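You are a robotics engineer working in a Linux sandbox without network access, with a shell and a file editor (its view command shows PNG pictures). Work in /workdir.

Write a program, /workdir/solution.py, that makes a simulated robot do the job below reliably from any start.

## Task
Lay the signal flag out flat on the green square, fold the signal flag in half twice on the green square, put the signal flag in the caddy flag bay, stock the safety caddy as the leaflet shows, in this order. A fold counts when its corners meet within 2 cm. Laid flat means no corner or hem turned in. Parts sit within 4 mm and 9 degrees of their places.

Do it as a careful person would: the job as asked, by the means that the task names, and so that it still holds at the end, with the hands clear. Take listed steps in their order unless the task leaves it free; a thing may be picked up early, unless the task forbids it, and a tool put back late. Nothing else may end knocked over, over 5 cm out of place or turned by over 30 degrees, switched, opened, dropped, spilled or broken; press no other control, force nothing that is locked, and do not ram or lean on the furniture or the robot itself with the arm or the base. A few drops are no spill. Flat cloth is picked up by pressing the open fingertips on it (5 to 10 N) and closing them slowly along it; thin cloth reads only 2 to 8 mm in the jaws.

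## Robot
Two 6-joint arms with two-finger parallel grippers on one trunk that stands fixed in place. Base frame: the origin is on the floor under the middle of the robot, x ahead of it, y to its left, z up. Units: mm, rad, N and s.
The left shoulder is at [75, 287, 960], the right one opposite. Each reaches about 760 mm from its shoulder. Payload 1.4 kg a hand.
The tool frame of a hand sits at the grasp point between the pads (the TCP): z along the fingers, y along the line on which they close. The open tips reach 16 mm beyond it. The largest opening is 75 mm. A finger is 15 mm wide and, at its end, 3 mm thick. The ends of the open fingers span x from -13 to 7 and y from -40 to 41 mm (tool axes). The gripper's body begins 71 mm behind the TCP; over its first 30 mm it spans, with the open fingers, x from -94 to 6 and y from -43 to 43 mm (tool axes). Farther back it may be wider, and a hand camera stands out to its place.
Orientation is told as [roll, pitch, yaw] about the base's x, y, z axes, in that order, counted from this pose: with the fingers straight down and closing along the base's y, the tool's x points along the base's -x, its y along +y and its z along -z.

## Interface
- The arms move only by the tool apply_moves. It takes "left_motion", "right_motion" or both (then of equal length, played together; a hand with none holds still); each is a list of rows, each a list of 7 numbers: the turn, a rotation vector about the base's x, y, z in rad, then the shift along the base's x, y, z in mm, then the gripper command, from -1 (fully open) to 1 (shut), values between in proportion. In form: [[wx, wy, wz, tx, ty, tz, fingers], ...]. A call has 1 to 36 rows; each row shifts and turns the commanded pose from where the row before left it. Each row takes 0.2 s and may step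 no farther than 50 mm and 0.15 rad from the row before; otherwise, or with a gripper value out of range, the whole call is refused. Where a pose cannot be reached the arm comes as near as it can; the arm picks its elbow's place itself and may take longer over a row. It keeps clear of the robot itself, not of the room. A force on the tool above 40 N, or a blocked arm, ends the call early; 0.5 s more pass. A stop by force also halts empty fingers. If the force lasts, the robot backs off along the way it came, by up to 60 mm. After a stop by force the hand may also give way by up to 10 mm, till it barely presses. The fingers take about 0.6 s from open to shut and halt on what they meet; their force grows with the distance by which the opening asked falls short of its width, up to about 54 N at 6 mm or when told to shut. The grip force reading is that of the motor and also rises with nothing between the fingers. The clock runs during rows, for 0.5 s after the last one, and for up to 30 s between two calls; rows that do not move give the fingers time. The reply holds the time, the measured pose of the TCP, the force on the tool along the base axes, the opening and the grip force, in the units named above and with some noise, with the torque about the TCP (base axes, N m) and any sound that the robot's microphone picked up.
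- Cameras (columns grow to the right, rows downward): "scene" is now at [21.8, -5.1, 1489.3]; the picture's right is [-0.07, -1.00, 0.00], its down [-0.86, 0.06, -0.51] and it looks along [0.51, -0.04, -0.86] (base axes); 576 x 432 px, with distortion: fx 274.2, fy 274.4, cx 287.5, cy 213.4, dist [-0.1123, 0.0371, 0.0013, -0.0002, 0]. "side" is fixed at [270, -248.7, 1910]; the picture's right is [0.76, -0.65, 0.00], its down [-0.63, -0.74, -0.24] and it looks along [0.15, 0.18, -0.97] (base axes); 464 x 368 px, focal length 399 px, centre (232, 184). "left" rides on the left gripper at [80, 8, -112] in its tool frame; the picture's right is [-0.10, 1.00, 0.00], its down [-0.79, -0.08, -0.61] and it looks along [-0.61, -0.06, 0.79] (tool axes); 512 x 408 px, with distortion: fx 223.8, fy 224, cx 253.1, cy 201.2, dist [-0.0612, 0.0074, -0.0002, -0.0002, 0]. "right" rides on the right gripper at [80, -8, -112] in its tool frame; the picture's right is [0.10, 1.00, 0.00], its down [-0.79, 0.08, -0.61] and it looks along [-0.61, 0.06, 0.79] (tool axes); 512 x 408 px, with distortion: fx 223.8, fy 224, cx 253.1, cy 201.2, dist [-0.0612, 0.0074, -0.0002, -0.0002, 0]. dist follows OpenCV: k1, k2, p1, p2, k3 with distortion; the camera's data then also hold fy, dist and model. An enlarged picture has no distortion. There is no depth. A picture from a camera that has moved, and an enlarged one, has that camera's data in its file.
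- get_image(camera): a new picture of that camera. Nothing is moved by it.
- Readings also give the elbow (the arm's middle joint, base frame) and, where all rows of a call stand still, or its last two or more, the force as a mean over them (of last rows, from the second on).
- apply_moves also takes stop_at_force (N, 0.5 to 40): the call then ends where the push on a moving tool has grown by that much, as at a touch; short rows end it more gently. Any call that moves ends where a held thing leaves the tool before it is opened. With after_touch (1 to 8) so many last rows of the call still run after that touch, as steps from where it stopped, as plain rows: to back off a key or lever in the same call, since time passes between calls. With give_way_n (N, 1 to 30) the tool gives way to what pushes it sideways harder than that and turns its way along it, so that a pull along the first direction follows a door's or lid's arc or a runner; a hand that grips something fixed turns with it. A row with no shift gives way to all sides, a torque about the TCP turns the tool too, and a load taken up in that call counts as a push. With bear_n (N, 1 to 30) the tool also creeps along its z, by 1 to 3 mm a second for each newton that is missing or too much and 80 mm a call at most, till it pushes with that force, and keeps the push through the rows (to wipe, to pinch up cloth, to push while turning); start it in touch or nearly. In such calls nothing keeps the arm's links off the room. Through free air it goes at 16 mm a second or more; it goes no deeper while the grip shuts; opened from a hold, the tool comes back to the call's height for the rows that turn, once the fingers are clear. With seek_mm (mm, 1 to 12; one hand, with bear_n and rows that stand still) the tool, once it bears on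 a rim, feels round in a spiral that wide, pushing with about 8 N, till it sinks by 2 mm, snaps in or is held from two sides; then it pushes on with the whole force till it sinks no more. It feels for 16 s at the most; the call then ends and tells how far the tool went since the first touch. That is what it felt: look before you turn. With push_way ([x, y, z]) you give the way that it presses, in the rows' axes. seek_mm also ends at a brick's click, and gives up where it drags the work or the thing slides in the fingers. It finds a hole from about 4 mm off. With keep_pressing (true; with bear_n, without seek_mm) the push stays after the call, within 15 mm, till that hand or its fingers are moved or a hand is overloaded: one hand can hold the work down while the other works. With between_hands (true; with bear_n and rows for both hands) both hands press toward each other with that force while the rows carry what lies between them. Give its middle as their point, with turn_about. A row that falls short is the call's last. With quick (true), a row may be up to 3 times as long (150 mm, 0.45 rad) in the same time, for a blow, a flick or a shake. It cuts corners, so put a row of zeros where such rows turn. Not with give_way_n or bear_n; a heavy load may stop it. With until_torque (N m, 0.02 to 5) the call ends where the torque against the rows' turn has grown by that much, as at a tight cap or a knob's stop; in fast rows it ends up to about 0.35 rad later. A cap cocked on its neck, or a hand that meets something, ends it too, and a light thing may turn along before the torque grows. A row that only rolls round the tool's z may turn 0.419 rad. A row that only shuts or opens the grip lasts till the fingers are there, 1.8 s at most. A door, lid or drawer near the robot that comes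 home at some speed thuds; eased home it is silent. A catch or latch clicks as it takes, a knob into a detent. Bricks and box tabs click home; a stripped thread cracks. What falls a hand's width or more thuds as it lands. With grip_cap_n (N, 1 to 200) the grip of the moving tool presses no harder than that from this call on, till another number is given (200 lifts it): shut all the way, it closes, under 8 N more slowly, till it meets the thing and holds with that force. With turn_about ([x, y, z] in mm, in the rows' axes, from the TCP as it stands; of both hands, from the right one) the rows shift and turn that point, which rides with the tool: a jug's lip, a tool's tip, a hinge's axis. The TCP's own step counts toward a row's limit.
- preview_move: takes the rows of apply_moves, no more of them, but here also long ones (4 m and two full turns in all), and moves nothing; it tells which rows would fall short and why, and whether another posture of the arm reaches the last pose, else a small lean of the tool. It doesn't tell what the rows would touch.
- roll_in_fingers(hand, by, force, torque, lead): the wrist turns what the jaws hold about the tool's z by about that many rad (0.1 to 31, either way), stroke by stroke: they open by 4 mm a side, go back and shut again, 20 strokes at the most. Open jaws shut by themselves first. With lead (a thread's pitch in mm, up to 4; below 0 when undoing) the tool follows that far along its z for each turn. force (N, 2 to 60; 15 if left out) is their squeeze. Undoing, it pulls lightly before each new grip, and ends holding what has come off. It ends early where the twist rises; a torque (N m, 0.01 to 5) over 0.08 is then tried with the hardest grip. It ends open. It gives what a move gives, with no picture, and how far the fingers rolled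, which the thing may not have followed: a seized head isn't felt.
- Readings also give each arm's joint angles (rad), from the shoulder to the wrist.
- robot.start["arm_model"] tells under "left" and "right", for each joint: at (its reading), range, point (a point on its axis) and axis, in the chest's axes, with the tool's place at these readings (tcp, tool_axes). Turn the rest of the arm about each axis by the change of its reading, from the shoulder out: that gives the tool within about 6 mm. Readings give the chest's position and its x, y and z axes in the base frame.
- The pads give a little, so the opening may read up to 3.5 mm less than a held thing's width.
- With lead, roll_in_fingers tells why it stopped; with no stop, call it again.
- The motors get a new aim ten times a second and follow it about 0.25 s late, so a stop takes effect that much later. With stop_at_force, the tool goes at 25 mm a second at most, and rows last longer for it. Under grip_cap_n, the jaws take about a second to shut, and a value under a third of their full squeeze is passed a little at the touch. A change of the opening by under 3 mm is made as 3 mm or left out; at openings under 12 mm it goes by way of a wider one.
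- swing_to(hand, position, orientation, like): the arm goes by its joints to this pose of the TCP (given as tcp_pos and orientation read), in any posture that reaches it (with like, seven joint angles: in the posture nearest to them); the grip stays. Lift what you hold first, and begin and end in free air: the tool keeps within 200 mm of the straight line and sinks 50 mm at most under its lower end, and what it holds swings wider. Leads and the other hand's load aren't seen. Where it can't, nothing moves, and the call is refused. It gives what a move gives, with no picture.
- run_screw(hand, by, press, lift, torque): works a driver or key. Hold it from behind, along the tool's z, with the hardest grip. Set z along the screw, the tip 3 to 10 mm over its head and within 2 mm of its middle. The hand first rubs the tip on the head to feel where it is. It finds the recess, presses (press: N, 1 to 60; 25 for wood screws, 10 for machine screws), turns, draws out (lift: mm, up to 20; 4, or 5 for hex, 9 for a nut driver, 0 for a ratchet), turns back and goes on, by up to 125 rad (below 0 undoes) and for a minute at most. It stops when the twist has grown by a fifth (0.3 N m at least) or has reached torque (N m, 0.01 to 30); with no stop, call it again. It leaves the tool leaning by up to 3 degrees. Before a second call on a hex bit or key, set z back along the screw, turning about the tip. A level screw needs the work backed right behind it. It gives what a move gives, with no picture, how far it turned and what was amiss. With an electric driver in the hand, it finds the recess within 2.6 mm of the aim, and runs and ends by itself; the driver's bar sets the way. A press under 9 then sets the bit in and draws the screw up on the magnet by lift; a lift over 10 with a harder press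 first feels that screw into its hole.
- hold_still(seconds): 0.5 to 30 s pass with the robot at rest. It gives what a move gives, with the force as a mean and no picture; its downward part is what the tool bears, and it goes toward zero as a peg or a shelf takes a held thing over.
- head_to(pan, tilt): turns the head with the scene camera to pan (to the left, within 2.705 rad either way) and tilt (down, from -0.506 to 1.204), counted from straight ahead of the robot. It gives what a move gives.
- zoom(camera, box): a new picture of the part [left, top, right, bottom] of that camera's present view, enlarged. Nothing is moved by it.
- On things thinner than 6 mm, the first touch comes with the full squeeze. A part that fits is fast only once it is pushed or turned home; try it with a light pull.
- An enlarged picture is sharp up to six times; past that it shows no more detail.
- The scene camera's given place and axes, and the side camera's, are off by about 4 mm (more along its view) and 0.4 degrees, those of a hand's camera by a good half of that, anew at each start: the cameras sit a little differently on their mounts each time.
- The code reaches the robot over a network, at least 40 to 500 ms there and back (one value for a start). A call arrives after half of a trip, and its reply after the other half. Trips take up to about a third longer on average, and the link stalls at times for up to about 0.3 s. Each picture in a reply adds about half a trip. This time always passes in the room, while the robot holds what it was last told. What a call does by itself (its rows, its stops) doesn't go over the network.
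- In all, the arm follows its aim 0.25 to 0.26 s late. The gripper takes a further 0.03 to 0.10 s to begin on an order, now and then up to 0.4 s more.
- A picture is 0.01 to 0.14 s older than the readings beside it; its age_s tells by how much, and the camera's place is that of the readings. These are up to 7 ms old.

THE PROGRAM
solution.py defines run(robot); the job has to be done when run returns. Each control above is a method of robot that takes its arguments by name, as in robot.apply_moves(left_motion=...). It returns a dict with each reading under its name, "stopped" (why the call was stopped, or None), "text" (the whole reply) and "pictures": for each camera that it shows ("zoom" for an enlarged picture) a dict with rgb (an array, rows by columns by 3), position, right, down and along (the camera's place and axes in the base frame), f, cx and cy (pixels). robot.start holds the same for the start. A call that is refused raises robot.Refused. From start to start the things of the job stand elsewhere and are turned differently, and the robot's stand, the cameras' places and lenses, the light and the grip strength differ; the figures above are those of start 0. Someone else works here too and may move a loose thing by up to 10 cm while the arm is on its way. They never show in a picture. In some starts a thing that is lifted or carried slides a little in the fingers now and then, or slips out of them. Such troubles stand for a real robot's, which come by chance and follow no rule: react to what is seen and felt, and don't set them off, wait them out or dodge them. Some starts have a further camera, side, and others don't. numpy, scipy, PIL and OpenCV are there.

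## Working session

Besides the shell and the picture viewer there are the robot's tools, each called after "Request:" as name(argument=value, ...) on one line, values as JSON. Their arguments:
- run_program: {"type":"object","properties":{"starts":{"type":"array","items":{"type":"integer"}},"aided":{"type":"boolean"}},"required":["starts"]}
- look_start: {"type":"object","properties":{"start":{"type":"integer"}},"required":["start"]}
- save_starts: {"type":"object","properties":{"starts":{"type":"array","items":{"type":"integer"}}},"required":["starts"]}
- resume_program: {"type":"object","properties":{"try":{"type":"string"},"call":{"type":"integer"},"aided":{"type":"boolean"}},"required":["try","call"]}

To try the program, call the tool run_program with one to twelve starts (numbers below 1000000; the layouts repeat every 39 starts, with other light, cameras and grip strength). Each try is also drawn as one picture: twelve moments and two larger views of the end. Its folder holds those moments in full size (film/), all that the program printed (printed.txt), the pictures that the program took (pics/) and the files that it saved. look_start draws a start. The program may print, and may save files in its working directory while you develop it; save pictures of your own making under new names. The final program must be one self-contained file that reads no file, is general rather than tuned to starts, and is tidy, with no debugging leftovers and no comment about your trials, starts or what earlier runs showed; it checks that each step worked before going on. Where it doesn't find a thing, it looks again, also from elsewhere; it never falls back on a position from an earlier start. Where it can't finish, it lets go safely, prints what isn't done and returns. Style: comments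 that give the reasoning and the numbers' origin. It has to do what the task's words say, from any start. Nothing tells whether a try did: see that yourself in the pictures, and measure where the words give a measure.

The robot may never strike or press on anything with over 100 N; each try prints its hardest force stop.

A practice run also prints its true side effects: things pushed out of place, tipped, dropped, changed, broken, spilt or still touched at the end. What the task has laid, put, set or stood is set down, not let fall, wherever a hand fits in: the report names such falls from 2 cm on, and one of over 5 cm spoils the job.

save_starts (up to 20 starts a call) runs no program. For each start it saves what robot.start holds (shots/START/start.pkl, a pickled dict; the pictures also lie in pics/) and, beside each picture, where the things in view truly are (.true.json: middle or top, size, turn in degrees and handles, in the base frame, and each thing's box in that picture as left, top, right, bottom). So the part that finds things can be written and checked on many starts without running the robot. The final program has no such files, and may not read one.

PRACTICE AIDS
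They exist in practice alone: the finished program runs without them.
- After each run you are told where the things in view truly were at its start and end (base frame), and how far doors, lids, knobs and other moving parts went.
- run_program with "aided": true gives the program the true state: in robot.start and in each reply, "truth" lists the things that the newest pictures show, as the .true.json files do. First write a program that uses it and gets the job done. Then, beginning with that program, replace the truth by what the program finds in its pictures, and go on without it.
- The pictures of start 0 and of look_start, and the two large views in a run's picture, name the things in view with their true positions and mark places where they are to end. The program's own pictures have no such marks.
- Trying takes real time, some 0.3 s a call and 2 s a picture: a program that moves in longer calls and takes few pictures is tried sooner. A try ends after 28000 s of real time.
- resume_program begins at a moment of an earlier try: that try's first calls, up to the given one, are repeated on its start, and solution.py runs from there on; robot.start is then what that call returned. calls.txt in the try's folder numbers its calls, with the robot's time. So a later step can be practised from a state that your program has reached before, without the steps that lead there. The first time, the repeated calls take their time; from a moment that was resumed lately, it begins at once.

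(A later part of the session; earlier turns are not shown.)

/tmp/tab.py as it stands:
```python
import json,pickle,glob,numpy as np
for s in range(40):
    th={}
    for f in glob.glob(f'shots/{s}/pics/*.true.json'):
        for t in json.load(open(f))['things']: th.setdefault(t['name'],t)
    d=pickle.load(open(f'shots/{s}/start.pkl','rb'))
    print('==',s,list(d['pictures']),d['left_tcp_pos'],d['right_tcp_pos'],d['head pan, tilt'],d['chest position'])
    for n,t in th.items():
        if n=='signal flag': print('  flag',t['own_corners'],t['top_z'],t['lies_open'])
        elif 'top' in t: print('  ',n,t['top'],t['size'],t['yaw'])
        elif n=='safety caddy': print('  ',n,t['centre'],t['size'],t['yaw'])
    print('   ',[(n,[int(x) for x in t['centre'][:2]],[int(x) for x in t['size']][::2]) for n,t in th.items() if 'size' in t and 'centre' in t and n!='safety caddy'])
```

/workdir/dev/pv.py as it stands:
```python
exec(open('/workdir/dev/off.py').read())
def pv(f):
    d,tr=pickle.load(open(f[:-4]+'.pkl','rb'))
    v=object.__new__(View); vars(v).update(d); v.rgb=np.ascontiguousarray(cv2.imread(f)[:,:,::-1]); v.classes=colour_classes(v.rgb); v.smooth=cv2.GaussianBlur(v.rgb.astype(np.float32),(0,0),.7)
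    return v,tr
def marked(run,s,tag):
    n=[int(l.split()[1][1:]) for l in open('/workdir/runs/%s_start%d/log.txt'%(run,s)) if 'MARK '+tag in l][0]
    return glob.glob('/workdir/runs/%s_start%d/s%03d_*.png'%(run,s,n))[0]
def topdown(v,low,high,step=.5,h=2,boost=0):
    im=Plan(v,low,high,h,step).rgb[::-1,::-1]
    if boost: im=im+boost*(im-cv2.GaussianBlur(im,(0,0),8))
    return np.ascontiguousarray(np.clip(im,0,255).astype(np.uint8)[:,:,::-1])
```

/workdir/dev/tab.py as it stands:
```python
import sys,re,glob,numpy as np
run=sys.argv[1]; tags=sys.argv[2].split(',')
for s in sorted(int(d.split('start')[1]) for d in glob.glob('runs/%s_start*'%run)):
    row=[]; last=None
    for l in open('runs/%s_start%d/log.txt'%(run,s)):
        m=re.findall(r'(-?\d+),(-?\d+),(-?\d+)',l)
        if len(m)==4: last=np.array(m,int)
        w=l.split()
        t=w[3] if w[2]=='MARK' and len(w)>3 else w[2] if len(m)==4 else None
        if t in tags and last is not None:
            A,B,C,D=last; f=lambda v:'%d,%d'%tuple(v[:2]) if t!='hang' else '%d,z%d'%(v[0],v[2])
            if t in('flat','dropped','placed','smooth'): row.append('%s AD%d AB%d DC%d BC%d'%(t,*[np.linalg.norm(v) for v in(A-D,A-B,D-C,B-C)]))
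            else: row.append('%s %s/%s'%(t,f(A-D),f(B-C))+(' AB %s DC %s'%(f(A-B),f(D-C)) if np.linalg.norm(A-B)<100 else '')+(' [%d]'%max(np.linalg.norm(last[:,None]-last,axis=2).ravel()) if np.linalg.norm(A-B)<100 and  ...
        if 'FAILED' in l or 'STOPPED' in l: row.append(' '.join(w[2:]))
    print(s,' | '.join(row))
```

```bash
cd /workdir && cat src/00_head.py src/20_arm.py src/40_flag.py
```

```text
"""Flatten and fold the signal flag, stow it, and stock the safety caddy."""
import copy
import math

import cv2
import numpy as np
from scipy import ndimage
from scipy.optimize import least_squares
from scipy.spatial.transform import Rotation

# ---------------------------------------------------------------------------
# The things of the job. Lengths are in mm and were measured in enlarged
# pictures. Where the things stand is always found anew.
# ---------------------------------------------------------------------------
TABLE = 740.0                    # height of the bench top
SQUARE = (360.0, 440.0)          # green square: depth, width
BENCH_FRONT, BENCH_LEFT = -190.0, 570.0   # the bench's edges, from the middle of the square
FLAG = (305.0, 381.0)            # along the hoist, and from hoist to fly
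BAND = 22.0                      # width of the white band at the hoist
# The caddy's own x points from the flag bay to the foam, its y to the left.
CADDY = (320.0, 234.0)
RIM, FOAM, FLOOR = 40.0, 34.0, 4.0   # heights over the bench
BAY_MIDDLE, BAY = (-63.0, 0.0), (184.0, 224.0)
FOAM_MIDDLE, FOAM_SIZE = (95.0, 0.0), (122.0, 224.0)
HOLES = {                        # x, y, radius; who goes where is the leaflet's "from above"
    "signal horn": (122.2, 80.0, 24.5),
    "flashlight": (122.2, 18.0, 18.5),
    "spare plug tube": (122.2, -36.1, 14.5),
    "shear pin tube": (122.2, -86.1, 12.5),
    "large bung": (63.2, 83.0, 21.5),
    "medium bung": (63.2, 24.0, 16.5),
    "small bung": (63.2, -26.1, 11.5),
    "patch tub": (63.2, -82.1, 20.0),
}
UP = np.array([0.0, 0.0, 1.0])


class Failed(Exception):
    """A step did not work and cannot be mended."""


# ---------------------------------------------------------------------------
# The arms
# ---------------------------------------------------------------------------
# Links and joint ranges as robot.start["arm_model"] gives them. The angles used here are
# azimuth, shoulder, elbow, wrist pitch, wrist roll and spin, all 0 with the upper arm
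# upright, the forearm level and the fingers straight down.
ARM_BASE = {"left": np.array([60.0, 300.0, 960.0]), "right": np.array([60.0, -300.0, 960.0])}
LINKS = np.array([[20.0, 0, 0], [0, 0, 264.0], [245.0, 0, 60.0], [0, 0, -74.0], [-44.0, 0, -166.3]])
JOINT_LOW = np.array([-2.5, -1.536, -1.33, -3.107, -1.536, -2.059])   # -1.33: elbow straight
JOINT_HIGH = np.array([2.5, 2.059, 1.483, -0.035, 1.536, 2.059])
FINGERS_DOWN = np.diag([-1.0, 1.0, -1.0])
FULL_GAP = 75.0
TIP_IN_TOOL = np.array([-3.0, 0.0, 16.0])     # midway between the fingertips


def tool_axes(yaw, tilt=0.0, spin=0.0):
    """Fingers down, leaned forward by tilt along the heading yaw, and spun about their axis."""
    return turn([0, 0, yaw]) @ turn([0, -tilt, 0]) @ turn([0, 0, spin]) @ FINGERS_DOWN


def tcp_for(tip, R):
    """The TCP's place that puts the fingertips at a point."""
    return tip - R @ TIP_IN_TOOL


def chain(side, q):
    """Places of shoulder, elbow, the two wrist joints and the TCP, and the tool's axes."""
    turns = [[0, 0, q[0]], [0, q[1], 0], [0, q[2], 0], [0, q[3], 0]]
    p, R, points = ARM_BASE[side], np.eye(3), []
    for step, link in zip([*map(turn, turns), turn([q[4], 0, 0]) @ turn([0, 0, q[5]])], LINKS):
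        R = R @ step
        p = p + R @ link
        points.append(p)
    return np.array(points), R @ FINGERS_DOWN


def joint_angles(side, p, R):
    """Elbow-up angles for a TCP pose; the elbow is left straight where it is out of reach."""
    wrist = p - R @ FINGERS_DOWN @ LINKS[4] - ARM_BASE[side]
    azimuth = heading(wrist)
    m = turn([0, 0, -azimuth]) @ R @ FINGERS_DOWN
    pitch, roll = math.atan2(m[0, 2], m[2, 2]), -math.asin(np.clip(m[1, 2], -1, 1))
    spin = math.atan2(m[1, 0], m[1, 1])
    out = math.hypot(*wrist[:2]) - LINKS[0, 0] - LINKS[3, 2] * math.sin(pitch)
    rise = wrist[2] - LINKS[3, 2] * math.cos(pitch)
    upper, fore, span = LINKS[1, 2], length(LINKS[2]), math.hypot(out, rise)
    at_shoulder = math.acos(np.clip((upper ** 2 + span ** 2 - fore ** 2) / (2 * upper * span), -1, 1))
    at_elbow = math.acos(np.clip((upper ** 2 + fore ** 2 - span ** 2) / (2 * upper * fore), -1, 1))
    shoulder = math.atan2(out, rise) - at_shoulder
    elbow = math.pi / 2 + math.atan2(LINKS[2, 2], LINKS[2, 0]) - at_elbow
    return np.array([azimuth, shoulder, elbow, pitch - shoulder - elbow, roll, spin])


class Calibration:
    """How the true pose of a hand differs from its reading, learnt from its camera.

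    The 21 numbers: zero errors of the six joints, sag of the three that bear weight, and a
    turn and shift each at the tool and at the arm's base."""

    SPREAD = np.r_[[0.015] * 3, [0.06] * 3, [0.002, 0.003, 0.012],
                   [0.015] * 3, [5.0] * 3, [0.006] * 3, [18.0] * 3]
    # Play in the joints: how well a pose repeats (rad, mm).
    PLAY = np.r_[[0.003] * 3, [0.8] * 3]

    def __init__(self, side):
        self.side, self.x, self.sightings = side, np.zeros(21), []
        self.covariance = np.eye(21)        # in units of SPREAD

    def posture(self, p, R):
        """What the model needs of a reading: joint angles, levers of the weight, pose."""
        q = joint_angles(self.side, p, R)
        points, axes = chain(self.side, q)
        out = (points - points[0])[:, :2] @ toward(q[0]) / 100
        hand = 0.7 * out[3] + 0.3 * out[4]      # about where the hand's weight acts
        levers = np.array([1.1 * out[1] + 0.6 * out[2] + 1.5 * hand,
                           0.6 * (out[2] - out[1]) + 1.5 * (hand - out[1]), 1.5 * (hand - out[2])])
        return q, levers, p - points[4], turn(turn_of(R @ axes.T))

    def predict(self, x, posture):
        q, levers, rest_p, rest_R = posture
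        points, R = chain(self.side, q + x[:6] + np.r_[0, x[6:9] * levers, 0, 0])
        p, R = points[4] + rest_p + R @ x[12:15], rest_R @ R @ turn(x[9:12])
        base, lean = ARM_BASE[self.side], turn(x[15:18])
        return base + lean @ (p - base) + x[18:], lean @ R

    def true(self, p, R):
        return self.predict(self.x, self.posture(p, R))

    def reading(self, p, R, rounds=4):
        """The reading at which the hand truly has this pose."""
        read_p, read_R = p, turn(turn_of(R))
        for _ in range(rounds):
            got_p, got_R = self.true(read_p, read_R)
            read_p, read_R = read_p + p - got_p, turn(turn_of(R @ got_R.T)) @ read_R
        return read_p, read_R

    def learn(self, read, true, information):
        """Add a sighting: the reading, the true pose, and how firmly the picture fixed that
        pose (information matrix of a turn about the TCP and a shift)."""
        softened = information - information @ np.linalg.solve(
            information + np.diag(self.PLAY ** -2), information)
        values, vectors = np.linalg.eigh(softened)
        weights = (vectors * np.sqrt(np.maximum(values, 0))).T
        self.sightings = self.sightings[-59:] + [(self.posture(*read), true, weights)]

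        def misses(scaled):
            rows = [scaled]
            for posture, (true_p, true_R), weights in self.sightings:
                p, R = self.predict(scaled * self.SPREAD, posture)
                rows.append(weights @ np.r_[cv2.Rodrigues(R @ true_R.T)[0].ravel(), p - true_p])
            return np.concatenate(rows)

        best = least_squares(misses, self.x / self.SPREAD, loss="soft_l1", f_scale=2.5, max_nfev=6)
        self.x, self.covariance = self.SPREAD * best.x, np.linalg.inv(best.jac.T @ best.jac)

    def doubt(self, p, R):
        """Covariance of the true pose at a reading, as a turn about the TCP and a shift."""
        posture = self.posture(p, R)
        (p, R), *moved = (self.predict(self.x + step, posture)
                          for step in np.vstack([np.zeros(21), np.diag(self.SPREAD)]) * 0.01)
        slopes = 100 * np.array([np.r_[turn_of(axes @ R.T), spot - p] for spot, axes in moved])
        return slopes.T @ self.covariance @ slopes + np.diag(self.PLAY ** 2)


class Arm:
    """One arm. Poses passed in and out are true poses; readings stay inside."""

    def __init__(self, robot, side):
        self.robot, self.side = robot, side
        self.calibration = Calibration(side)
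        self.note(robot.start)
        self.aim = self.read            # the commanded pose, which rows go on from
        self.opening = self.gap
        self.lens = View(robot.start["pictures"][side])
        self.mount = self.read[1].T @ (self.lens.p - self.read[0]), self.read[1].T @ self.lens.R

    def note(self, reply):
        def value(name):
            return np.array(reply[f"{self.side}_{name}"], float)

        axes = Rotation.from_euler("xyz", value("orientation")).as_matrix() @ FINGERS_DOWN
        self.read = value("tcp_pos"), axes
        self.gap, self.force = float(value("finger_gap")), value("wrist_force")
        self.torque = value("ft_torque")
        if f"{self.side}_mean force" in reply:
            self.force = value("mean force")

    @property
    def pose(self):
        return self.calibration.true(*self.read)

    @property
    def aimed(self):
        return self.calibration.true(*self.aim)

    def azimuth(self, p):
        return heading(p[:2] - ARM_BASE[self.side][:2])

    def slack(self, p, R):
        """How far (rad) the joints stay from their limits at a pose; not over 0 if out of reach."""
        q = joint_angles(self.side, *self.calibration.reading(p, R, rounds=1))
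        room = np.minimum(q - JOINT_LOW, JOINT_HIGH - q)
        # A straightening elbow loses reach and stiffness long before its limit.
        return float(min(room.min(), 0.3 * (q[2] - JOINT_LOW[2])))

    def leaned(self, p, R, pivot=TIP_IN_TOOL, slack=0.1):
        """The pose itself if it is well in reach. Else the tool leans forward about a point
        of its own, just far enough: that brings the wrist nearer and unbends it."""
        azimuth = self.azimuth(p)
        axis = np.array([math.sin(azimuth), -math.cos(azimuth), 0])
        best = (-np.inf, p, R)
        for angle in np.radians(np.arange(0, 80, 1.5)):
            axes = turn(axis * angle) @ R
            spot = p + (R - axes) @ pivot
            room = self.slack(spot, axes)
            if room > best[0]:
                best = (room, spot, axes)
            if room > slack:
                break
        return best[1:]

    def level_axes(self, spots, closing):
        """The most upright, least spun axes that reach all these spots on the bench with both
        fingertips level, closing along a heading."""
        yaws = sorted((closing - math.pi / 2, closing + math.pi / 2),
                      key=lambda yaw: abs(wrap(yaw - self.azimuth(spots[0]))))
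        choices = [tool_axes(yaw, tilt) for tilt in np.radians(np.arange(0, 46, 3)) for yaw in yaws]
        return max(choices, key=lambda R: min(0.13, *(
            self.slack(tcp_for(at_height(xy, 5), R), R) for xy in spots)))

    def row(self, pose, opening):
        """The row that takes the commanded pose to this reading."""
        (p, R), fingers = pose, np.clip(1 - 2 * opening / FULL_GAP, -1, 1)
        row = [*turn_of(R @ self.aim[1].T), *(p - self.aim[0]), fingers]
        self.aim, self.opening = pose, opening
        return [float(value) for value in row]

    def play(self, poses, openings=None, **options):
        return play({self: (poses, openings or [self.opening] * len(poses))}, **options)

    def follow(self, way, opening=None, **options):
        return follow({self: way}, openings=None if opening is None else {self: opening}, **options)

    def sweep(self, start, goal, parts=6):
        """Poses from start to goal on an arc round the arm's base. The wrist joints go
        straight from one angle to the other, so none runs into its limit on the way."""
        ends = []
        for p, R in (start, goal):
            q = joint_angles(self.side, p, R)
            offset = p - ARM_BASE[self.side]
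            ends.append(np.r_[heading(offset), length(offset[:2]), p[2], q[0], q[1:4].sum(), q[4:]])
        way = []
        for share in np.arange(1, parts + 1) / parts:
            bearing, out, z, azimuth, pitch, roll, spin = ends[0] + share * (ends[1] - ends[0])
            R = turn([0, 0, azimuth]) @ turn([0, pitch, 0]) @ turn([roll, 0, 0]) @ turn([0, 0, spin])
            way.append((np.r_[ARM_BASE[self.side][:2] + out * toward(bearing), z], R @ FINGERS_DOWN))
        return way

    def go(self, p, R, **options):
        return self.follow([(np.asarray(p, float), R)], **options)

    def travel(self, p, R, opening=None, clear=90.0):
        """Rise until the fingertips are so far over the bench, swing across, and go to a pose."""
        start, axes = self.aimed
        z = TABLE + clear + TIP_IN_TOOL[2]
        start, above = (np.r_[spot[:2], max(spot[2], z)] for spot in (start, p))
        parts = math.ceil(length(above - start) / 90 + 0.01)
        return self.follow([(start, axes), *self.sweep((start, axes), (above, R), parts), (p, R)],
                           step=48, opening=opening)

    def shift(self, by, step=10.0, rest=0, **options):
        return ease({self: by}, max(1, math.ceil(length(by) / step)), rest=rest, **options)

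    def fingers(self, opening, rows=4, rest=2, **options):
        openings = list(np.linspace(self.opening, opening, rows + 1)[1:]) + [opening] * rest
        return self.play([self.aim] * len(openings), openings, **options)

    def rest(self, seconds=0.5):
        self.note(self.robot.hold_still(seconds=seconds))

    @property
    def tip(self):
        p, R = self.pose
        return p + R @ TIP_IN_TOOL

    def resume_from_reading(self):
        """In free air, after a call that moved the command by itself."""
        self.aim = self.read[0], self.aim[1]

    def settle(self, p, R, tolerance=1.5, tries=3):
        """Friction leaves the hand up to 4 mm from its command: steer that out."""
        goal_p, goal_R = self.calibration.reading(np.asarray(p, float), R)
        for _ in range(tries):
            off, twist = goal_p - self.read[0], turn_of(goal_R @ self.read[1].T)
            if length(off) < tolerance and length(twist) < 0.02:
                break
            off, twist = off * min(1, 15 / (length(off) + 1e-9)), np.clip(twist, -0.05, 0.05)
            self.play([(self.aim[0] + 0.8 * off, turn(0.6 * twist) @ self.aim[1])] * 3)

    def camera_pose(self, p, R):
        return p + R @ self.mount[0], R @ self.mount[1]

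    def hand_pose(self, view):
        R = view.R @ self.mount[1].T
        return view.p - R @ self.mount[0], R


def between(a, b, share):
    """The pose at a share of the straight way from pose a to pose b."""
    return a[0] + (b[0] - a[0]) * share, turn(turn_of(b[1] @ a[1].T) * share) @ a[1]


def divide(a, b, step):
    """Rows that take some arms from poses a to poses b, at most step mm a row. A row may
    turn 0.15 rad; slow moves turn more slowly too."""
    count = max(max(length(b[arm][0] - a[arm][0]) / step,
                    length(turn_of(b[arm][1] @ a[arm][1].T)) / min(0.14, step / 120)) for arm in a)
    count = max(1, math.ceil(count))
    return [{arm: between(a[arm], b[arm], k / count) for arm in a} for k in range(1, count + 1)]


def play(plans, longest=49.0, **options):
    """Run arms together through their readings and openings, {arm: (poses, openings)}.
    Gives why they stopped early, or None."""
    rows, last = [], {arm: arm.aim for arm in plans}
    for k in range(len(next(iter(plans.values()))[0])):
        goal = {arm: poses[k] for arm, (poses, _) in plans.items()}
        rows += [{arm: (row[arm], plans[arm][1][k]) for arm in plans} for row in divide(last, goal, longest)]
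        last = goal
    for first in range(0, len(rows), 36):
        part = rows[first:first + 36]
        motions = {f"{arm.side}_motion": [arm.row(*row[arm]) for row in part] for arm in plans}
        reply = next(iter(plans)).robot.apply_moves(**motions, **options)
        why = reply["stopped"] or ("out of reach" if "out of reach" in reply["text"] else None)
        for arm in plans:
            arm.note(reply)
            if why:
                # The command now lies about as far along the rows as the tool got.
                _, R = min((row[arm][0] for row in part), key=lambda pose: length(pose[0] - arm.read[0]))
                arm.aim = arm.read[0], R if length(turn_of(R @ arm.read[1].T)) < 0.04 else arm.read[1]
        if why:
            LOG("STOPPED", why)
            return why
    return None


def ease(shifts, rows, opening=None, rest=1, **options):
    """Shift the commands of some arms evenly over some rows, and their openings with them."""
    shares = np.r_[np.arange(1, rows + 1) / rows, np.ones(rest)]
    return play({arm: ([(arm.aim[0] + k * np.asarray(by, float), arm.aim[1]) for k in shares],
                       [arm.opening + (0 if opening is None else k * (opening - arm.opening)) for k in shares])
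                 for arm, by in shifts.items()}, **options)


def follow(ways, step=40.0, openings=None, rest=0, **options):
    """Take arms together through equally many true poses, at most step mm a row, leaning a
    tool where it would be out of reach; then stand still for some rows."""
    at, rows = {arm: arm.aimed for arm in ways}, []
    for poses in zip(*ways.values()):
        goal = dict(zip(ways, poses))
        rows += [{arm: arm.calibration.reading(*arm.leaned(*row[arm], slack=0.07)) for arm in ways}
                 for row in divide(at, goal, step)]
        at = goal
    rows += rows[-1:] * rest
    return play({arm: ([row[arm] for row in rows], [(openings or {}).get(arm, arm.opening)] * len(rows))
                 for arm in ways}, longest=min(49.0, 1.5 * step), **options)


# ---------------------------------------------------------------------------
# Seeing the flag
# ---------------------------------------------------------------------------
# The flag's own x runs along the hoist, from its yellow to its red end; its y points to the
# hoist. Its origin is where its middle would be if it lay flat.
HOIST = FLAG[1] / 2
BACKGROUND = [WOOD, GREEN]


def hoist_outline(pose):
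    """The edges of the flag's hoist end, which lies flat whatever the fly does."""
    def edge(a, b, inner, outer):
        return straight_edge(*at_height(placed(pose, [a, b]), 0), inner, outer, count=40)

    x, inner, end = FLAG[0] / 2, HOIST - BAND, HOIST - 200
    return (edge((x, HOIST), (-x, HOIST), [PALE], BACKGROUND)
            + edge((-x, inner), (x - 30, inner), [PALE], [YELLOW])
            + edge((-x, inner), (-x, end), [YELLOW], BACKGROUND)
            + edge((x, end), (x, inner - 20), [RED], BACKGROUND))


def spot_flag(view, low, high):
    """The flag's rough pose, from its white band with the yellow beside it; None if not there."""
    plan = Plan(view, low, high, 0, 5.0)

    def box(size, y):
        return lambda own: 1.0 * within(own + (0, HOIST - 60), size, 0, (0, y))

    def side(own, margin):
        own = own + (0, HOIST - 60)
        return 1.0 * within(own, (FLAG[0] + 2 * margin, 140), 0, (0, HOIST - 70 + margin))

    def yellow(own):
        x, y = np.moveaxis(own + (0, HOIST - 60), -1, 0)
        return side(own, 0) * (y < HOIST - BAND) * np.sign(y / FLAG[1] - x / FLAG[0])

    # The pattern is centred 60 mm inside the hoist, which keeps it small.
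    pose, score = plan.best_match(
        [(plan.mask(PALE), lambda own: 2 * box((FLAG[0], BAND), HOIST - BAND / 2)(own)),
         (plan.mask(YELLOW), yellow),
         (plan.mask(*BACKGROUND), lambda own: 0.5 * side(own, 15) - 1.5 * side(own, 0))],
        np.radians(np.arange(-180, 180, 4)), 185)
    return np.r_[placed(pose, (0, 60 - HOIST)), pose[2]] if score > 22000 else None


def cloth_mask(classes, *more):
    """The largest patch of flag colours. Red and yellow blur to orange where they meet."""
    mask = ndimage.binary_closing(np.isin(classes, (RED, YELLOW, *more)), iterations=3)
    labels, count = ndimage.label(ndimage.binary_opening(ndimage.binary_fill_holes(mask), iterations=2))
    return (labels == 1 + np.bincount(labels.ravel(), minlength=2)[1:].argmax()) & (count > 0)


class Spread:
    """The unfolded flag in a picture: its pose, and how far the cloth reaches from the hoist.
    Where that is less than the flag's length, the rest lies turned over on it as a flap."""

    def __init__(self, view, rough):
        fit = Fit(lambda pose: [(view, hoist_outline(pose))], rough, [15, 15, 0.07], reaches=(20, 12, 7))
        self.pose, self.seen = fit.x, (np.abs(fit.miss) < 4).sum() > 70
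        self.xs, self.ys = np.arange(-190.0, 191, 2), np.arange(HOIST - BAND - 5, -HOIST - 45, -2)
        own = np.stack(np.meshgrid(self.xs, self.ys, indexing="ij"), -1)
        classes = sample(view.classes, view.project(at_height(placed(self.pose, own), 0)), smooth=False)
        self.mask = cloth_mask(np.pad(classes, ((0, 0), (6, 0)), mode="edge"))[:, 6:]
        self.reaches = BAND + 4 + 2.0 * self.mask.sum(1)

        self.shortfall = FLAG[1] - min(self.reach(x) for x in range(-130, 131, 20))   # depth of the flap
        inside = np.abs(self.xs) < 125
        slope, middle = np.polyfit(self.xs[inside], HOIST - self.reaches[inside], 1)
        out = unit([slope, -1.0])

        def laid_back(points):
            return points - 2 * np.maximum((points - (0, middle)) @ out, 0)[:, None] * out

        self.flap_corner = max(laid_back(box_corners(FLAG)[2:]), key=lambda corner: corner[1])
        # The middle of the cloth's weight, and its mean distance from there.
        grid = laid_back(np.stack(np.meshgrid(*[np.linspace(-0.49, 0.49, 50)] * 2), -1).reshape(-1, 2) * FLAG)
        self.middle = grid.mean(0)
        self.radius = np.linalg.norm(grid - self.middle, axis=1).mean()

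    def reach(self, x):
        return float(np.median(self.reaches[np.abs(self.xs - x) < 9]))

    def sides(self, y):
        """Own x of the two long edges at own y."""
        rows = self.mask[:, np.abs(self.ys - y) < 9].mean(1) > 0.5
        return (self.xs[rows][0] - 1, self.xs[rows][-1] + 1) if rows.any() else (0.0, 0.0)

    @property
    def flat(self):
        # A hem that turns in takes 40 mm or more; a slight wave takes up to about 15.
        widths = [np.ptp(self.sides(y)) for y in range(-160, 151, 20)]
        return self.shortfall < 22 and min(widths) > FLAG[0] - 24


class Folded:
    """The folded flag on the square: a rectangle that lies roughly square to the bench.
    Its pose has x pointing away from the robot; size is its depth and width."""

    def __init__(self, view, low, high, height=3.0):
        plan = Plan(view, low, high, height, 1.5)
        self.classes, self.xy = plan.classes, plan.xy
        self.mask = cloth_mask(plan.classes, PALE)
        self.seen = self.mask.sum() * 1.5 ** 2 > 0.15 * np.prod(FLAG)
        if not self.seen:
            return
        points = plan.xy[self.mask]
        # Taken four times, the directions of a rectangle's sides all agree.
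        slope = [ndimage.gaussian_filter(1.0 * self.mask, 4, order=order) for order in ((1, 0), (0, 1))]
        yaw = np.angle(((slope[0] + 1j * slope[1]) ** 4).sum()) / 4
        self.pose = np.r_[points.mean(0), yaw]
        self.points = local(self.pose, points)
        self.size = np.array([np.ptp(self.span(0, 0)), np.ptp(self.span(1, 0))])

    def span(self, axis, at, width=24):
        """From where to where the cloth runs along one of its own axes, at a place on the other."""
        near = self.points[np.abs(self.points[:, 1 - axis] - at) < width / 2, axis]
        return np.percentile(near, [1, 99]) + np.array([-1, 1]) * 0.01 * np.ptp(near)
```

```bash
cd /workdir && cat src/30_bench.py; ls runs/132_start2 runs/132_start12; cat runs/132_start2/log.txt | cut -c1-200 | tail -45
```

```text
# ---------------------------------------------------------------------------
# The bench as the cameras show it
# ---------------------------------------------------------------------------
# What the gripper hides from its own camera at any opening, as (right, down) over depth.
GRIPPER_IN_VIEW = np.array([[-0.36, -0.2], [0.36, -0.2], [0.95, 0.35], [0.95, 1.2], [-0.95, 1.2], [-0.95, 0.35]])


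class Bench:
    """Knows where the green square and the caddy are, and takes calibrated pictures."""

    def __init__(self, robot):
        self.robot = robot
        self.left, self.right = Arm(robot, "left"), Arm(robot, "right")
        self.head_error = np.zeros(6)
        self.square = self.caddy = self.head = self.gaze = None

    def park(self, arm):
        """Lift a hand and take it to the side, out of the head camera's view of the bench."""
        spot = np.array([110.0, 620.0 if arm is self.left else -620.0, TABLE + 240])
        if length(arm.aimed[0] - spot) > 10:
            arm.travel(spot, tool_axes(arm.azimuth(spot), 0.25), clear=110 if arm is self.left else 190)

    def mounted(self, view):
        """A head picture, its pose corrected for how the camera sits on its mount."""
        return view.nudged(np.r_[view.R @ self.head_error[:3], view.R @ self.head_error[3:]])

    def face(self, pan, tilt=1.0):
        if self.gaze != (pan, tilt):
            self.gaze = pan, tilt
            self.robot.head_to(pan=pan, tilt=tilt)
            self.left.rest()        # a picture may be 0.14 s older than the pose told with it

    def overview(self):
        self.head = self.mounted(View(self.robot.get_image(camera="scene")["pictures"]["scene"]))
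        return self.head

    def enlarge(self, camera, wide, points):
        """An enlarged picture of the part of a camera's wide view that holds the points."""
        uv = wide.project(np.reshape(points, (-1, 3)))
        half = np.minimum(np.maximum(np.ptp(uv, axis=0) / 2 + 4, 24), wide.size / 2)
        middle = np.clip((uv.min(0) + uv.max(0)) / 2, half, wide.size - half)
        box = [int(v) for v in (*(middle - half), *(middle + half))]
        return View(self.robot.zoom(camera=camera, box=box)["pictures"]["zoom"])

    def close_up(self, points):
        """An enlarged picture of these points from the head, its pose corrected."""
        return self.mounted(self.enlarge("scene", self.head, points))

    @staticmethod
    def spot_square(view):
        plan = Plan(view, (100, -800), (900, 800), 0, 5.0)
        green, wood = plan.mask(GREEN), plan.mask(WOOD)
        pose, score = plan.best_match(
            [(green, lambda own: 2.0 * within(own, SQUARE) - within(own, SQUARE, 40)),
             (wood, lambda own: -1.0 * within(own, SQUARE))], np.radians(np.arange(-88, 92, 2)), 330)
        # The flag hides up to three quarters of it.
        return pose if score > 0.12 * np.prod(SQUARE) else None

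    @staticmethod
    def spot_caddy(view):
        plan = Plan(view, (100, -800), (900, 800), FOAM, 5.0)

        def rim(own):
            return within(own, CADDY, 2) & ~within(own, FOAM_SIZE, 0, FOAM_MIDDLE)

        pose, score = plan.best_match(
            [(plan.mask(ORANGE), lambda own: 1.0 * rim(own)),
             (plan.mask(DARK), lambda own: 1.0 * within(own, FOAM_SIZE, 0, FOAM_MIDDLE)),
             (plan.mask(WOOD, GREEN), lambda own: -1.0 * within(own, CADDY))],
            np.radians(np.arange(-180, 180, 3)), 210)
        return pose if score > 0.3 * np.prod(CADDY) else None

    def survey(self):
        """Find square and caddy. Their known sizes on the level bench also show how the head
        camera sits on its mount (off by about 4 mm and 0.4 degrees)."""
        for pan, tilt in ((-0.12, 1.0), (0.25, 0.95), (-0.45, 0.95), (0.0, 0.75)):
            self.face(pan, tilt)
            wide = self.overview()
            square, caddy = self.spot_square(wide), self.spot_caddy(wide)
            if square is None or caddy is None:
                continue
            of_square = self.close_up(at_height(placed(square, box_corners(SQUARE, 25)), 0))
            of_caddy = self.close_up(at_height(placed(caddy, box_corners(CADDY, 30)), 20))

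            def scene(x):
                return [(of_square.nudged(x), square_outline(x[6:9])),
                        (of_caddy.nudged(x), caddy_outline(x[9:], wide.p))]

            fit = Fit(scene, np.r_[np.zeros(6), square, caddy],
                      np.r_[[0.007] * 3, [4.0] * 3, [30, 30, 0.1] * 2], reaches=(20, 14, 9, 5, 3, 2))
            if fit.agreeing > 300:
                self.head_error = np.r_[fit.x[:3] @ wide.R, fit.x[3:6] @ wide.R]
                self.square, self.caddy = fit.x[6:9], fit.x[9:]
                return
        raise Failed("the green square and the caddy were not found")

    def find_caddy(self):
        """Look anew where the caddy stands: it slides easily, and someone may move it."""
        for pan, tilt in ((-0.45, 1.0), (-0.12, 0.9), (-0.75, 0.9)):
            self.face(pan, tilt)
            wide = self.overview()
            caddy = self.spot_caddy(wide)
            if caddy is None:
                continue
            view = self.close_up(at_height(placed(caddy, box_corners(CADDY, 30)), 20))
            fit = Fit(lambda x: [(view, caddy_outline(x, wide.p))], caddy, [30, 30, 0.1], reaches=(20, 14, 9, 5, 3, 2))
            LOG("caddy", fit.agreeing, (fit.x - self.caddy) * (1, 1, 57.3))
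            if fit.agreeing > 70:
                self.caddy = fit.x
                return
        raise Failed("the caddy was not found")

    def hand_view(self, arm, points=None):
        """A picture from a hand, enlarged if points are given, posed by the calibration.
        Also gives the hand's reading at that moment."""
        if points is None:
            view = View(self.robot.get_image(camera=arm.side)["pictures"][arm.side])
        else:
            wide = arm.lens.at(*arm.camera_pose(*arm.pose))
            view = self.enlarge(arm.side, wide, points)
        read = arm.hand_pose(view)
        return view.at(*arm.camera_pose(*arm.calibration.true(*read))), read

    def rough_turn(self, view):
        """Before any calibration a hand is off by up to 7 degrees. Try turns of its camera
        until the colours on and round square and caddy fall into place."""
        grid = np.stack(np.meshgrid(np.arange(-240, 241, 12.0), np.arange(-240, 241, 12.0)), -1).reshape(-1, 2)
        patches = [(self.caddy, within(grid, BAY, -4, BAY_MIDDLE), FOAM, ORANGE),
                   (self.caddy, within(grid, (110, 215), 0, (95, 0)), FOAM, DARK),
                   (self.caddy, within(grid, (20, 234), 0, (180, 0)), RIM, WOOD),
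                   (self.square, within(grid, SQUARE, -4) & ~within(grid, SQUARE, -30), 0, GREEN),
                   (self.square, within(grid, SQUARE, 30) & ~within(grid, SQUARE, 4), 0, WOOD)]
        points = np.vstack([at_height(placed(pose, grid[part]), height) for pose, part, height, _ in patches])
        wanted = np.concatenate([np.full(part.sum(), colour) for _, part, _, colour in patches])

        def score(twist):
            seen = sample(view.classes, view.nudged(np.r_[twist, 0, 0, 0]).project(points), smooth=False)
            return (seen == wanted).sum() - 3 * ((seen != wanted) & np.isin(seen, (WOOD, ORANGE, GREEN))).sum()

        best = np.zeros(3)
        for spacing in np.radians([2.0, 0.7]):
            ticks = spacing * np.arange(-4, 5)
            best = max(best + np.stack(np.meshgrid(ticks, ticks, ticks), -1).reshape(-1, 3), key=score)
        return best

    def sight(self, arm):
        """Measure a hand's true pose against square and caddy and teach its calibration."""
        view, read = self.hand_view(arm)
        view.hide(GRIPPER_IN_VIEW * view.f + view.centre)
        of_caddy = caddy_outline(self.caddy, view.p)
        outline, tcp = square_outline(self.square) + of_caddy, arm.hand_pose(view)[0]
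        # The fit runs in units of twice the calibration's own doubt.
        scale = 2 * np.linalg.cholesky(arm.calibration.doubt(*read))

        def posed(x):
            twist, shift = np.split(scale @ x, 2)
            return view.at(tcp + turn(twist) @ (view.p - tcp) + shift, turn(twist) @ view.R)

        unsure = length(scale[:3]) > 0.04
        starts = [np.zeros(6)]
        if unsure:
            twist = self.rough_turn(view)
            starts.append(np.linalg.solve(scale, np.r_[twist, np.cross(twist, tcp - view.p)]))
        fit = max((Fit(lambda x: [(posed(x), outline)], np.zeros(6), np.ones(6), first=first,
                       reaches=(14, 10, 7, 5, 3, 2) if unsure else (8, 5, 3, 2)) for first in starts),
                  key=lambda fit: fit.agreeing)
        # A false match leaves most of the caddy's edges that are in view unmet.
        in_view = (sample(view.classes, posed(fit.x).project(of_caddy.points), smooth=False) > 0).sum()
        good = fit.agreeing > max(40, 0.75 * fit.found.sum(), 0.5 * in_view) and length(fit.x) < 3
        LOG("sight", arm.side, tcp, "%d/%d/%d:%.1f%s" % (fit.agreeing, fit.found.sum(), in_view, length(fit.x), "u" * unsure), np.degrees((scale @ fit.x)[:3]), (scale @ fit.x)[3:])
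        if good:
            back = np.linalg.inv(scale)
            arm.calibration.learn(read, arm.hand_pose(posed(fit.x)), back.T @ fit.information @ back)
        return good

    def least_tilt(self, arm, p, spin=0.0, slack=0.12):
        """The most upright tool axes with which an arm reaches a point."""
        for tilt in np.radians(np.arange(0, 61, 5)):
            R = tool_axes(arm.azimuth(p), tilt, spin)
            if arm.slack(p, R) > slack:
                break
        return R

    def calibrate(self, arm, stations):
        """Sight the bench from stations (xy, height, spin) until the arm knows its errors."""
        for xy, height, spin in stations:
            p = at_height(xy, height)
            arm.travel(p, self.least_tilt(arm, p, spin), opening=FULL_GAP, clear=110)
            arm.rest()
            self.sight(arm)
        if len(arm.calibration.sightings) < 3:
            raise Failed(f"the {arm.side} hand's camera could not make out the bench")


runs/132_start12:
calls.txt
film
film.png
log.txt
pics
printed.txt
s061_spread.pkl
s061_spread.png
s072_spread.pkl
s072_spread.png
s083_spread.pkl
s083_spread.png
s094_spread.pkl
s094_spread.png
s105_hung.pkl
s105_hung.png
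s114_back.pkl
s114_back.png
s119_spread.pkl
s119_spread.png
s130_spread.pkl
s130_spread.png
s141_spread.pkl
s141_spread.png
s167_pinched.pkl
s167_pinched.png
s169_up.pkl
s169_up.png
s171_laid.pkl
s171_laid.png
s177_folded.pkl
s177_folded.png
s188_ridge.pkl
s188_ridge.png
s196_regrip.pkl
s196_regrip.png
s198_hang.pkl
s198_hang.png
s206_folded.pkl
s206_folded.png
s216_nose.pkl
s216_nose.png
s223_bay.pkl
s223_bay.png
solution.py
state_119.pkl
state_141.pkl
state_177.pkl
state_206.pkl
state_223.pkl
state_57.pkl
state_83.pkl
trace.txt

runs/132_start2:
calls.txt
film
film.png
log.txt
pics
printed.txt
s061_spread.pkl
s061_spread.png
s072_spread.pkl
s072_spread.png
s083_spread.pkl
s083_spread.png
s094_spread.pkl
s094_spread.png
s105_hung.pkl
s105_hung.png
s114_back.pkl
s114_back.png
s119_spread.pkl
s119_spread.png
s130_spread.pkl
s130_spread.png
s141_spread.pkl
s141_spread.png
s151_pinched.pkl
s151_pinched.png
s153_up.pkl
s153_up.png
s155_laid.pkl
s155_laid.png
s161_folded.pkl
s161_folded.png
s172_ridge.pkl
s172_ridge.png
s180_regrip.pkl
s180_regrip.png
s182_hang.pkl
s182_hang.png
s190_folded.pkl
s190_folded.png
s200_nose.pkl
s200_nose.png
s207_bay.pkl
s207_bay.png
solution.py
state_119.pkl
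state_141.pkl
state_161.pkl
state_190.pkl
state_207.pkl
state_57.pkl
state_83.pkl
trace.txt
 502 #111 spacing -0.36 3.28
 514 #112 glided [-6.9  -3.77 -1.19] [-5.1  1.3  5.3] [-4.05  1.4   7.79] [-3.9 -1.9  3.7]
 514 #112 spacing -1.17 3.57
 526 #113 glided [-7.46 -5.09 -0.89] [-6.   0.7  5.4] [-9.61 -0.15  9.01] [1.3 1.6 7.4]
 526 #113 spacing -0.02 4.51
 528 #114    back 563,178,0 184,175,0 194,-129,0 568,-112,0 top 12 open 0.99 Bw 378 Cw 374
 548 #119 SPREAD [378.  28. -89.] reach [376, 378, 378, 376, 374] flat err [ 0.2 -0.8 -0.5] | 563,181,0 185,171,0 200,-133,0 573,-111,0 top 11 open 1.00
 548 #119 MARK dropped
 549 #119 tow [ -9.84 109.48] [487.    40.44] [476.08 265.38] [406.84 180.   -44.18] 0.0
 565 #124 down [-3.34  2.12  0.86] [ 0.03 -0.27  4.73]
 632 #126 glided [-0.34 -1.14 -0.84] [-2.1  0.6  1.4]
 640 #130 SPREAD [417. 166. -45.] reach [380, 378, 378, 376, 374] flat err [ 1.1 -0.5 -0.5] | 446,405,0 179,138,0 399,-73,0 654,199,0 top 12 open 1.00
 641 #130 tow [-110.4   -92.57] [273.81 179.73] [285.94 -31.04] [395.9   62.04   0.27] 1.34
 653 #135 down [-1.39  0.87  1.22] [-0.57 -1.26 10.09]
 693 #137 glided [-1.02  5.48  2.83] [-1.4  2.8  4.3]
 705 #141 SPREAD [406.  63.  -2.] reach [380, 378, 378, 376, 374] flat err [ 2.7 -0.5 -0.2] | 261,257,0 252,-122,0 557,-122,0 554,251,0 top 11 open 1.00
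 705 #141 MARK flat
 705 #141 spots [407.53 235.63] [ 413.31 -106.65]
 723 #147 down [-0.04  0.41 -0.65] [-2.45 -1.16  8.4 ] [ 1.28 -0.18  6.3 ] [ 0.73  1.14 10.88]
 758 #150 pinched 1.6 1.9
 759 #151    pinched 283,255,0 288,-123,0 536,-120,0 526,255,0 top 21 open 0.83 Bw 377 Cw 374
 776 #152 STOPPED stopped in row 13 (left hand): the held thing left the tool; the commanded pose is now the measured one
 776 #152 carried [422.43 233.24 838.1 ] 0.0 [ 424.93 -105.    838.72] 1.9
 777 #153    up 315,244,0 336,-133,0 516,-134,17 498,238,0 top 99 open 0.63 Bw 375 Cw 371
 777 #153 pull [ 2.4 -0.8 -0.2] [-0.2 -0.4 -0.9]
 814 #154 carried [322.39 238.51 749.54] 0.0 [ 328.49 -104.74  750.33] 1.9
 816 #155    laid 320,238,0 345,-135,0 440,-155,5 511,213,0 top 23 open 0.56 Bw 366 Cw 373
 839 #161 FOLDED [399.  59.  -7.] [187. 369.] 320,238,0 346,-135,0 442,-156,0 511,213,0 top 23 open 0.56 {'AD': 193, 'BC': 98, 'AB': 374, 'DC': 375, 'AC': 412, 'BD': 385}
 839 #161 MARK one
 839 #161 spots [318.33  58.42] [392.37  49.64]
 859 #166 down [-0.55  1.41  1.61] [-1.26 -0.38  8.9 ]
 902 #169 pinched 1.9
 908 #170 carried [317.93  58.55 771.35] 1.9
 917 #172    ridge 282,207,0 331,-106,0 429,-152,0 511,212,0 top 31 open 0.56 Bw 313 Cw 361
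1037 #180    regrip 277,170,0 337,-90,1 434,-122,1 487,194,0 top 36 open 0.45 Bw 265 Cw 308
1064 #181 carried [393.61  48.26 919.86] 2.5
1065 #182    hang 271,40,65 381,66,31 456,21,18 447,38,12 top 202 open 0.10 Bw -26 Cw 16
1083 #183 carried [295.12 266.23 931.98] 2.5
1160 #185 carried [300.45 -70.54 766.09] 2.5
1190 #190 FOLDED [300. -16.  17.] [193. 170.] 169,25,0 276,62,0 367,75,0 350,88,0 top 34 open 0.28 {'AD': 191, 'BC': 92, 'AB': 113, 'DC': 21, 'AC': 204, 'BD': 78}
1190 #190 MARK two
1287 #200    nose 162,8,-1 276,57,0 367,71,0 356,85,1 top 32 open 0.27 Bw -4 Cw 17
1375 #202 carried [ 337.21 -355.64  763.94] 2.5
1405 #207 BAY 245,-219,28 316,-217,5 402,-206,4 401,-202,8 top 47 open 0.23 {'AD': 158, 'BC': 87, 'AB': 75, 'DC': 6, 'AC': 159, 'BD': 86}
1405 #207 MARK stowed
```

```bash
cd /workdir && grep -l xpush runs/*/log.txt | cut -d/ -f2 | cut -d_ -f1 | uniq -c; for r in $(grep -l xpush runs/*/log.txt | cut -d/ -f2 | cut -d_ -f1 | uniq); do echo == $r; python3 dev/tab.py $r two,xpush,squared,BAY; done; cat dev/td2.py; grep -h "pinched [0-9]" runs/132_start*/log.txt | grep -v top | awk '{print $4,$5}' | tr '\n' ';'
```

```text
     12 122
== 122
0 two -4,17/-13,7 AB -21,43 DC -30,33 [60] | xpush 5,17/-15,7 AB -19,41 DC -39,31 [59] | squared -1,6/-15,6 AB -16,30 DC -30,30 [47] | BAY -5,11/-6,-1 AB -21,43 DC -22,31 [49]
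1 two 15,-2/-15,6 AB 13,-11 DC -17,-3 [17] | xpush 12,2/-13,9 AB -1,-11 DC -26,-4 [36] | squared 13,3/-11,-4 AB 13,1 DC -11,-6 [13] | BAY 10,6/-11,2 AB 18,-5 DC -3,-9 [18]
2 STOPPED out of reach | two 22,8/-14,10 AB 3,-6 DC -33,-4 [33] | xpush 18,10/-12,13 AB 2,-7 DC -28,-4 [28] | squared 18,10/-13,5 AB 7,-4 DC -24,-9 [26] | BAY 18,8/-10,4 AB 11,-9 DC -17,-13 [21]
3 two -1,25/-12,3 AB 8,-3 DC -3,-25 [29] | xpush -2,25/-11,3 AB 7,-3 DC -2,-25 [29] | squared -6,25/-9,-6 AB 9,3 DC 6,-28 [28] | BAY -7,28/-4,-10 AB 10,2 DC 13,-36 [38]
4 two 28,-10/-6,10 AB 20,-14 DC -14,6 [29] | xpush 15,-7/-9,10 AB 7,-10 DC -17,7 [19] | squared 23,-6/-8,4 AB 21,-10 DC -10,0 [23] | BAY 17,-6/-4,0 AB 19,-8 DC -2,-2 [20]
5 two -12,23/-17,6 AB 11,-22 DC 6,-39 [50] | xpush -26,10/-13,11 AB -3,-33 DC 10,-32 [49] | squared -14,20/-15,5 AB 15,-10 DC 14,-25 [41] | BAY -12,26/-11,0 AB 17,-16 DC 18,-42 [51]
6 two -15,16/-25,14 AB 4,11 DC -6,9 [33] | xpush -3,23/-15,15 AB -16,8 DC -28,0 [46] | squared -24,8/-13,2 AB -2,8 DC 9,2 [25] | BAY -41,38/-22,18 AB -9,16 DC 10,-4 [56]
7 STOPPED out of reach | two 23,-6/5,6 AB 7,-6 DC -11,6 [24] | xpush 23,-3/-1,6 AB -2,-5 DC -26,4 [34] | squared 24,9/2,-1 AB 11,-2 DC -11,-12 [27] | BAY 26,8/5,-1 AB 14,-3 DC -7,-12 [28]
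8 two -3,-6/-22,-2 AB 6,0 DC -13,4 [22] | xpush 8,-3/-22,-1 AB 0,0 DC -30,2 [40] | squared 0,-8/-18,-8 AB 7,0 DC -11,0 [19] | BAY -5,-3/-11,-10 AB 6,-7 DC 0,-14 [17]
9 two 5,13/-32,-2 AB 25,3 DC -12,-12 [32] | xpush 7,18/-23,1 AB 5,2 DC -25,-15 [35] | squared 2,15/-22,-6 AB 22,4 DC -2,-17 [26] | BAY 3,15/-19,-7 AB 26,-1 DC 4,-23 [30]
10 STOPPED out of reach | two 34,6/-130,-103 | xpush 17,0/-129,-105 | squared 23,2/-129,-105 | STOPPED stopped in row 4 (right hand): the force on the tool passed its limit at 41 N (the readings are from after the stop); the commanded pose is now the measured one | BAY 19,9/-100,-83
11 two -23,32/-10,-3 AB -5,10 DC 8,-25 [39] | xpush -7,36/-9,-3 AB -2,11 DC -4,-28 [38] | squared -18,26/-6,-7 AB 0,1 DC 12,-32 [34] | BAY -15,32/-7,-3 AB -3,1 DC 5,-34 [36]
# top-down montage with true corners: run tag half scale cols starts...
import sys
exec(open('/workdir/dev/pv.py').read())
run,tags=sys.argv[1:3]; half=float(sys.argv[3]); step=float(sys.argv[4]); cols=int(sys.argv[5]); ims=[]
for s in sys.argv[6:]:
  for tag in tags.split(','):
    try: f=marked(run,int(s),tag[1:]) if tag[0]=='@' else sorted(glob.glob('/workdir/runs/%s_start%s/s*_%s.png'%(run,s,tag)))[0]
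    except IndexError: continue
    v,tr=pv(f); t=tr['signal flag']; c=np.array(t['centre'])[:2]
    im=topdown(v,c-half,c+half,step,boost=1.5); cv2.putText(im,'%s/%s %s'%(run,s,tag),(4,16),0,.5,(255,0,255),2)
    for n,p in zip('ABCD',t['own_corners']):
        q=(c+half-np.array(p[:2]))/step; cv2.circle(im,(int(q[1]),int(q[0])),3,(255,0,0),-1); cv2.putText(im,n,(int(q[1])-14,int(q[0])-4),0,.5,(255,0,0),2)
    ims.append(im)
while len(ims)%cols: ims.append(ims[0]*0)
cv2.imwrite('v/m.png',np.vstack([np.hstack(ims[i:i+cols]) for i in range(0,len(ims),cols)]))
1.7 1.7;3.1 ;1.7 1.4;2.0 ;1.8 1.8;2.2 ;1.7 0.0;0.0 ;1.9 ;2.2 ;1.6 1.9;1.9 ;1.2 1.6;1.6 ;0.0 1.8;2.0 ;2.3 ;1.9 1.5;2.3 ;1.9 1.9;2.3 ;1.9 1.7;2.2 ;2.0 2.0;2.3 ;1.8 0.0;1.8 ;2.4 ;
```

```bash
cd /workdir && cat dev/td.py; grep -h "left the tool" runs/*/log.txt | wc -l; grep -l "left the tool" runs/*/log.txt | tr '\n' ' '; for s in 1 4 5 6 7 8 9 10 11 12; do echo -n "$s: "; grep -E " (pinched|up|laid) .*top" runs/132_start$s/log.txt | cut -c10-90 | tr '\n' '|'; grep -m1 spots runs/132_start$s/log.txt | cut -c10-; done
```

```text
# top-down montage: run tag starts...
import sys
exec(open('/workdir/dev/pv.py').read())
run,tag=sys.argv[1:3]; ims=[]
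for s in sys.argv[3:]:
    f=marked(run,int(s),tag[1:]) if tag[0]=='@' else sorted(glob.glob('/workdir/runs/%s_start%s/s*_%s.png'%(run,s,tag)))[0]
    v,tr=pv(f); c=np.array(tr['signal flag']['own_corners'])[:,:2].mean(0)
    im=topdown(v,c-212,c+212,1.0,boost=2); cv2.putText(im,'%s/%s'%(run,s),(4,16),0,.6,(255,0,255),2); ims.append(im)
while len(ims)%4: ims.append(ims[0]*0)
cv2.imwrite('v/m.png',np.vstack([np.hstack(ims[i:i+4]) for i in range(0,len(ims),4)]))
14
runs/010_start0/log.txt runs/035_start0/log.txt runs/126_start2/log.txt runs/126_start3/log.txt runs/127_start1/log.txt runs/128_start10/log.txt runs/129_start1/log.txt runs/131_start11/log.txt runs/131_start6/log.txt runs/132_start2/log.txt runs/132_start3/log.txt 1:     pinched 310,453,0 305,75,0 557,70,0 550,440,13 top 28 open 0.82 Bw 377 Cw 369|    up 503,450,16 518,76,10 547,68,22 528,435,23 top 153 open 0.10 Bw 311 Cw 303|    laid 447,453,15 475,79,0 468,73,1 451,440,17 top 25 open 0.46 Bw 81 Cw 89| spots [431.62 429.96] [438.1   89.78]
4:     pinched 289,408,0 267,34,0 526,31,0 499,405,0 top 29 open 0.80 Bw 374 Cw 373|    up 497,409,33 504,36,10 505,31,17 518,402,39 top 154 open 0.12 Bw 351 Cw 356|    laid 433,412,0 456,38,0 456,35,1 427,408,1 top 22 open 0.44 Bw -323 Cw -326| spots [395.4 385. ] [402.68  44.74]
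5:     pinched 362,352,0 358,-25,0 602,-31,0 602,345,0 top 27 open 0.82 Bw 376 Cw 37|    up 545,351,19 577,-15,14 588,-31,23 581,343,17 top 150 open 0.13 Bw 349 Cw 36|    laid 488,353,16 517,-14,0 512,-27,1 504,348,21 top 26 open 0.44 Bw 340 Cw 353| spots [480.48 332.32] [482.17 -11.77]
6:     pinched 308,299,0 315,-76,0 557,-80,0 553,293,0 top 28 open 0.81 Bw 374 Cw 37|    up 506,299,16 535,-75,9 543,-89,29 522,282,10 top 154 open 0.13 Bw 236 Cw 240|    laid 451,310,0 479,-64,0 465,-81,1 463,293,4 top 28 open 0.46 Bw 194 Cw 215| spots [428.7  280.54] [437.7  -61.59]
7:     pinched 366,258,1 364,-116,0 608,-119,0 597,257,3 top 26 open 0.81 Bw 374 Cw |    up 565,255,12 593,-115,8 605,-122,23 596,251,21 top 145 open 0.12 Bw 363 Cw 3|    laid 512,264,0 527,-110,0 516,-118,1 506,257,8 top 20 open 0.45 Bw -255 Cw -2| spots [482.07 238.51] [ 483.85 -101.56]
8:     pinched 316,463,0 306,85,0 564,83,1 559,453,0 top 28 open 0.85 Bw 378 Cw 369|    up 499,459,20 522,86,4 535,82,15 531,450,24 top 155 open 0.12 Bw 353 Cw 353|    laid 468,466,0 481,90,0 476,87,7 463,456,2 top 27 open 0.48 Bw -178 Cw -175| spots [435.31 438.5 ] [439.39 100.04]
9:     pinched 321,396,0 327,21,0 546,11,0 570,386,0 top 30 open 0.78 Bw 374 Cw 375|    up 505,390,18 521,20,29 531,12,34 530,385,16 top 158 open 0.12 Bw 359 Cw 365|    laid 472,392,0 458,22,0 454,15,1 471,391,9 top 24 open 0.44 Bw -251 Cw -254| spots [441.08 379.41] [438.8   37.27]
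10:     pinched 310,352,0 307,-24,0 563,-23,2 550,351,0 top 29 open 0.84 Bw 376 Cw 37|    up 514,354,17 506,4,0 537,-20,9 526,350,21 top 151 open 0.12 Bw 334 Cw 347|    laid 449,354,0 443,18,0 470,-14,0 453,350,8 top 28 open 0.43 Bw 241 Cw 245| spots [432.38 334.47] [439.59  -7.64]
11:     pinched 279,357,0 266,-19,0 520,-30,2 527,347,0 top 21 open 0.84 Bw 376 Cw 37|    up 482,357,19 461,-10,0 498,-27,19 504,349,15 top 148 open 0.12 Bw 352 Cw 355|    laid 439,366,2 452,-6,0 440,-23,14 443,353,2 top 17 open 0.46 Bw 96 Cw 113| spots [403.92 334.88] [403.87  -7.29]
12:     pinched 298,346,0 289,-31,0 502,-40,1 529,338,0 top 33 open 0.75 Bw 377 Cw 37|    up 496,336,36 499,-30,42 504,-40,39 516,337,21 top 163 open 0.10 Bw 365 Cw 37|    laid 407,337,0 419,-30,0 433,-36,0 450,340,0 top 32 open 0.43 Bw 366 Cw 373| spots [399.8  326.45] [392.76 -17.6 ]
```

```bash
cd /workdir && python3 dev/td2.py 132 @one 210 1.0 4 1 4 5 6 7 8 9 10 11 12 && cp v/m.png v/m1.png && python3 dev/td2.py 132 @two 130 0.62 4 1 4 5 6 7 8 9 10 11 12
```

```text
(no output)
```

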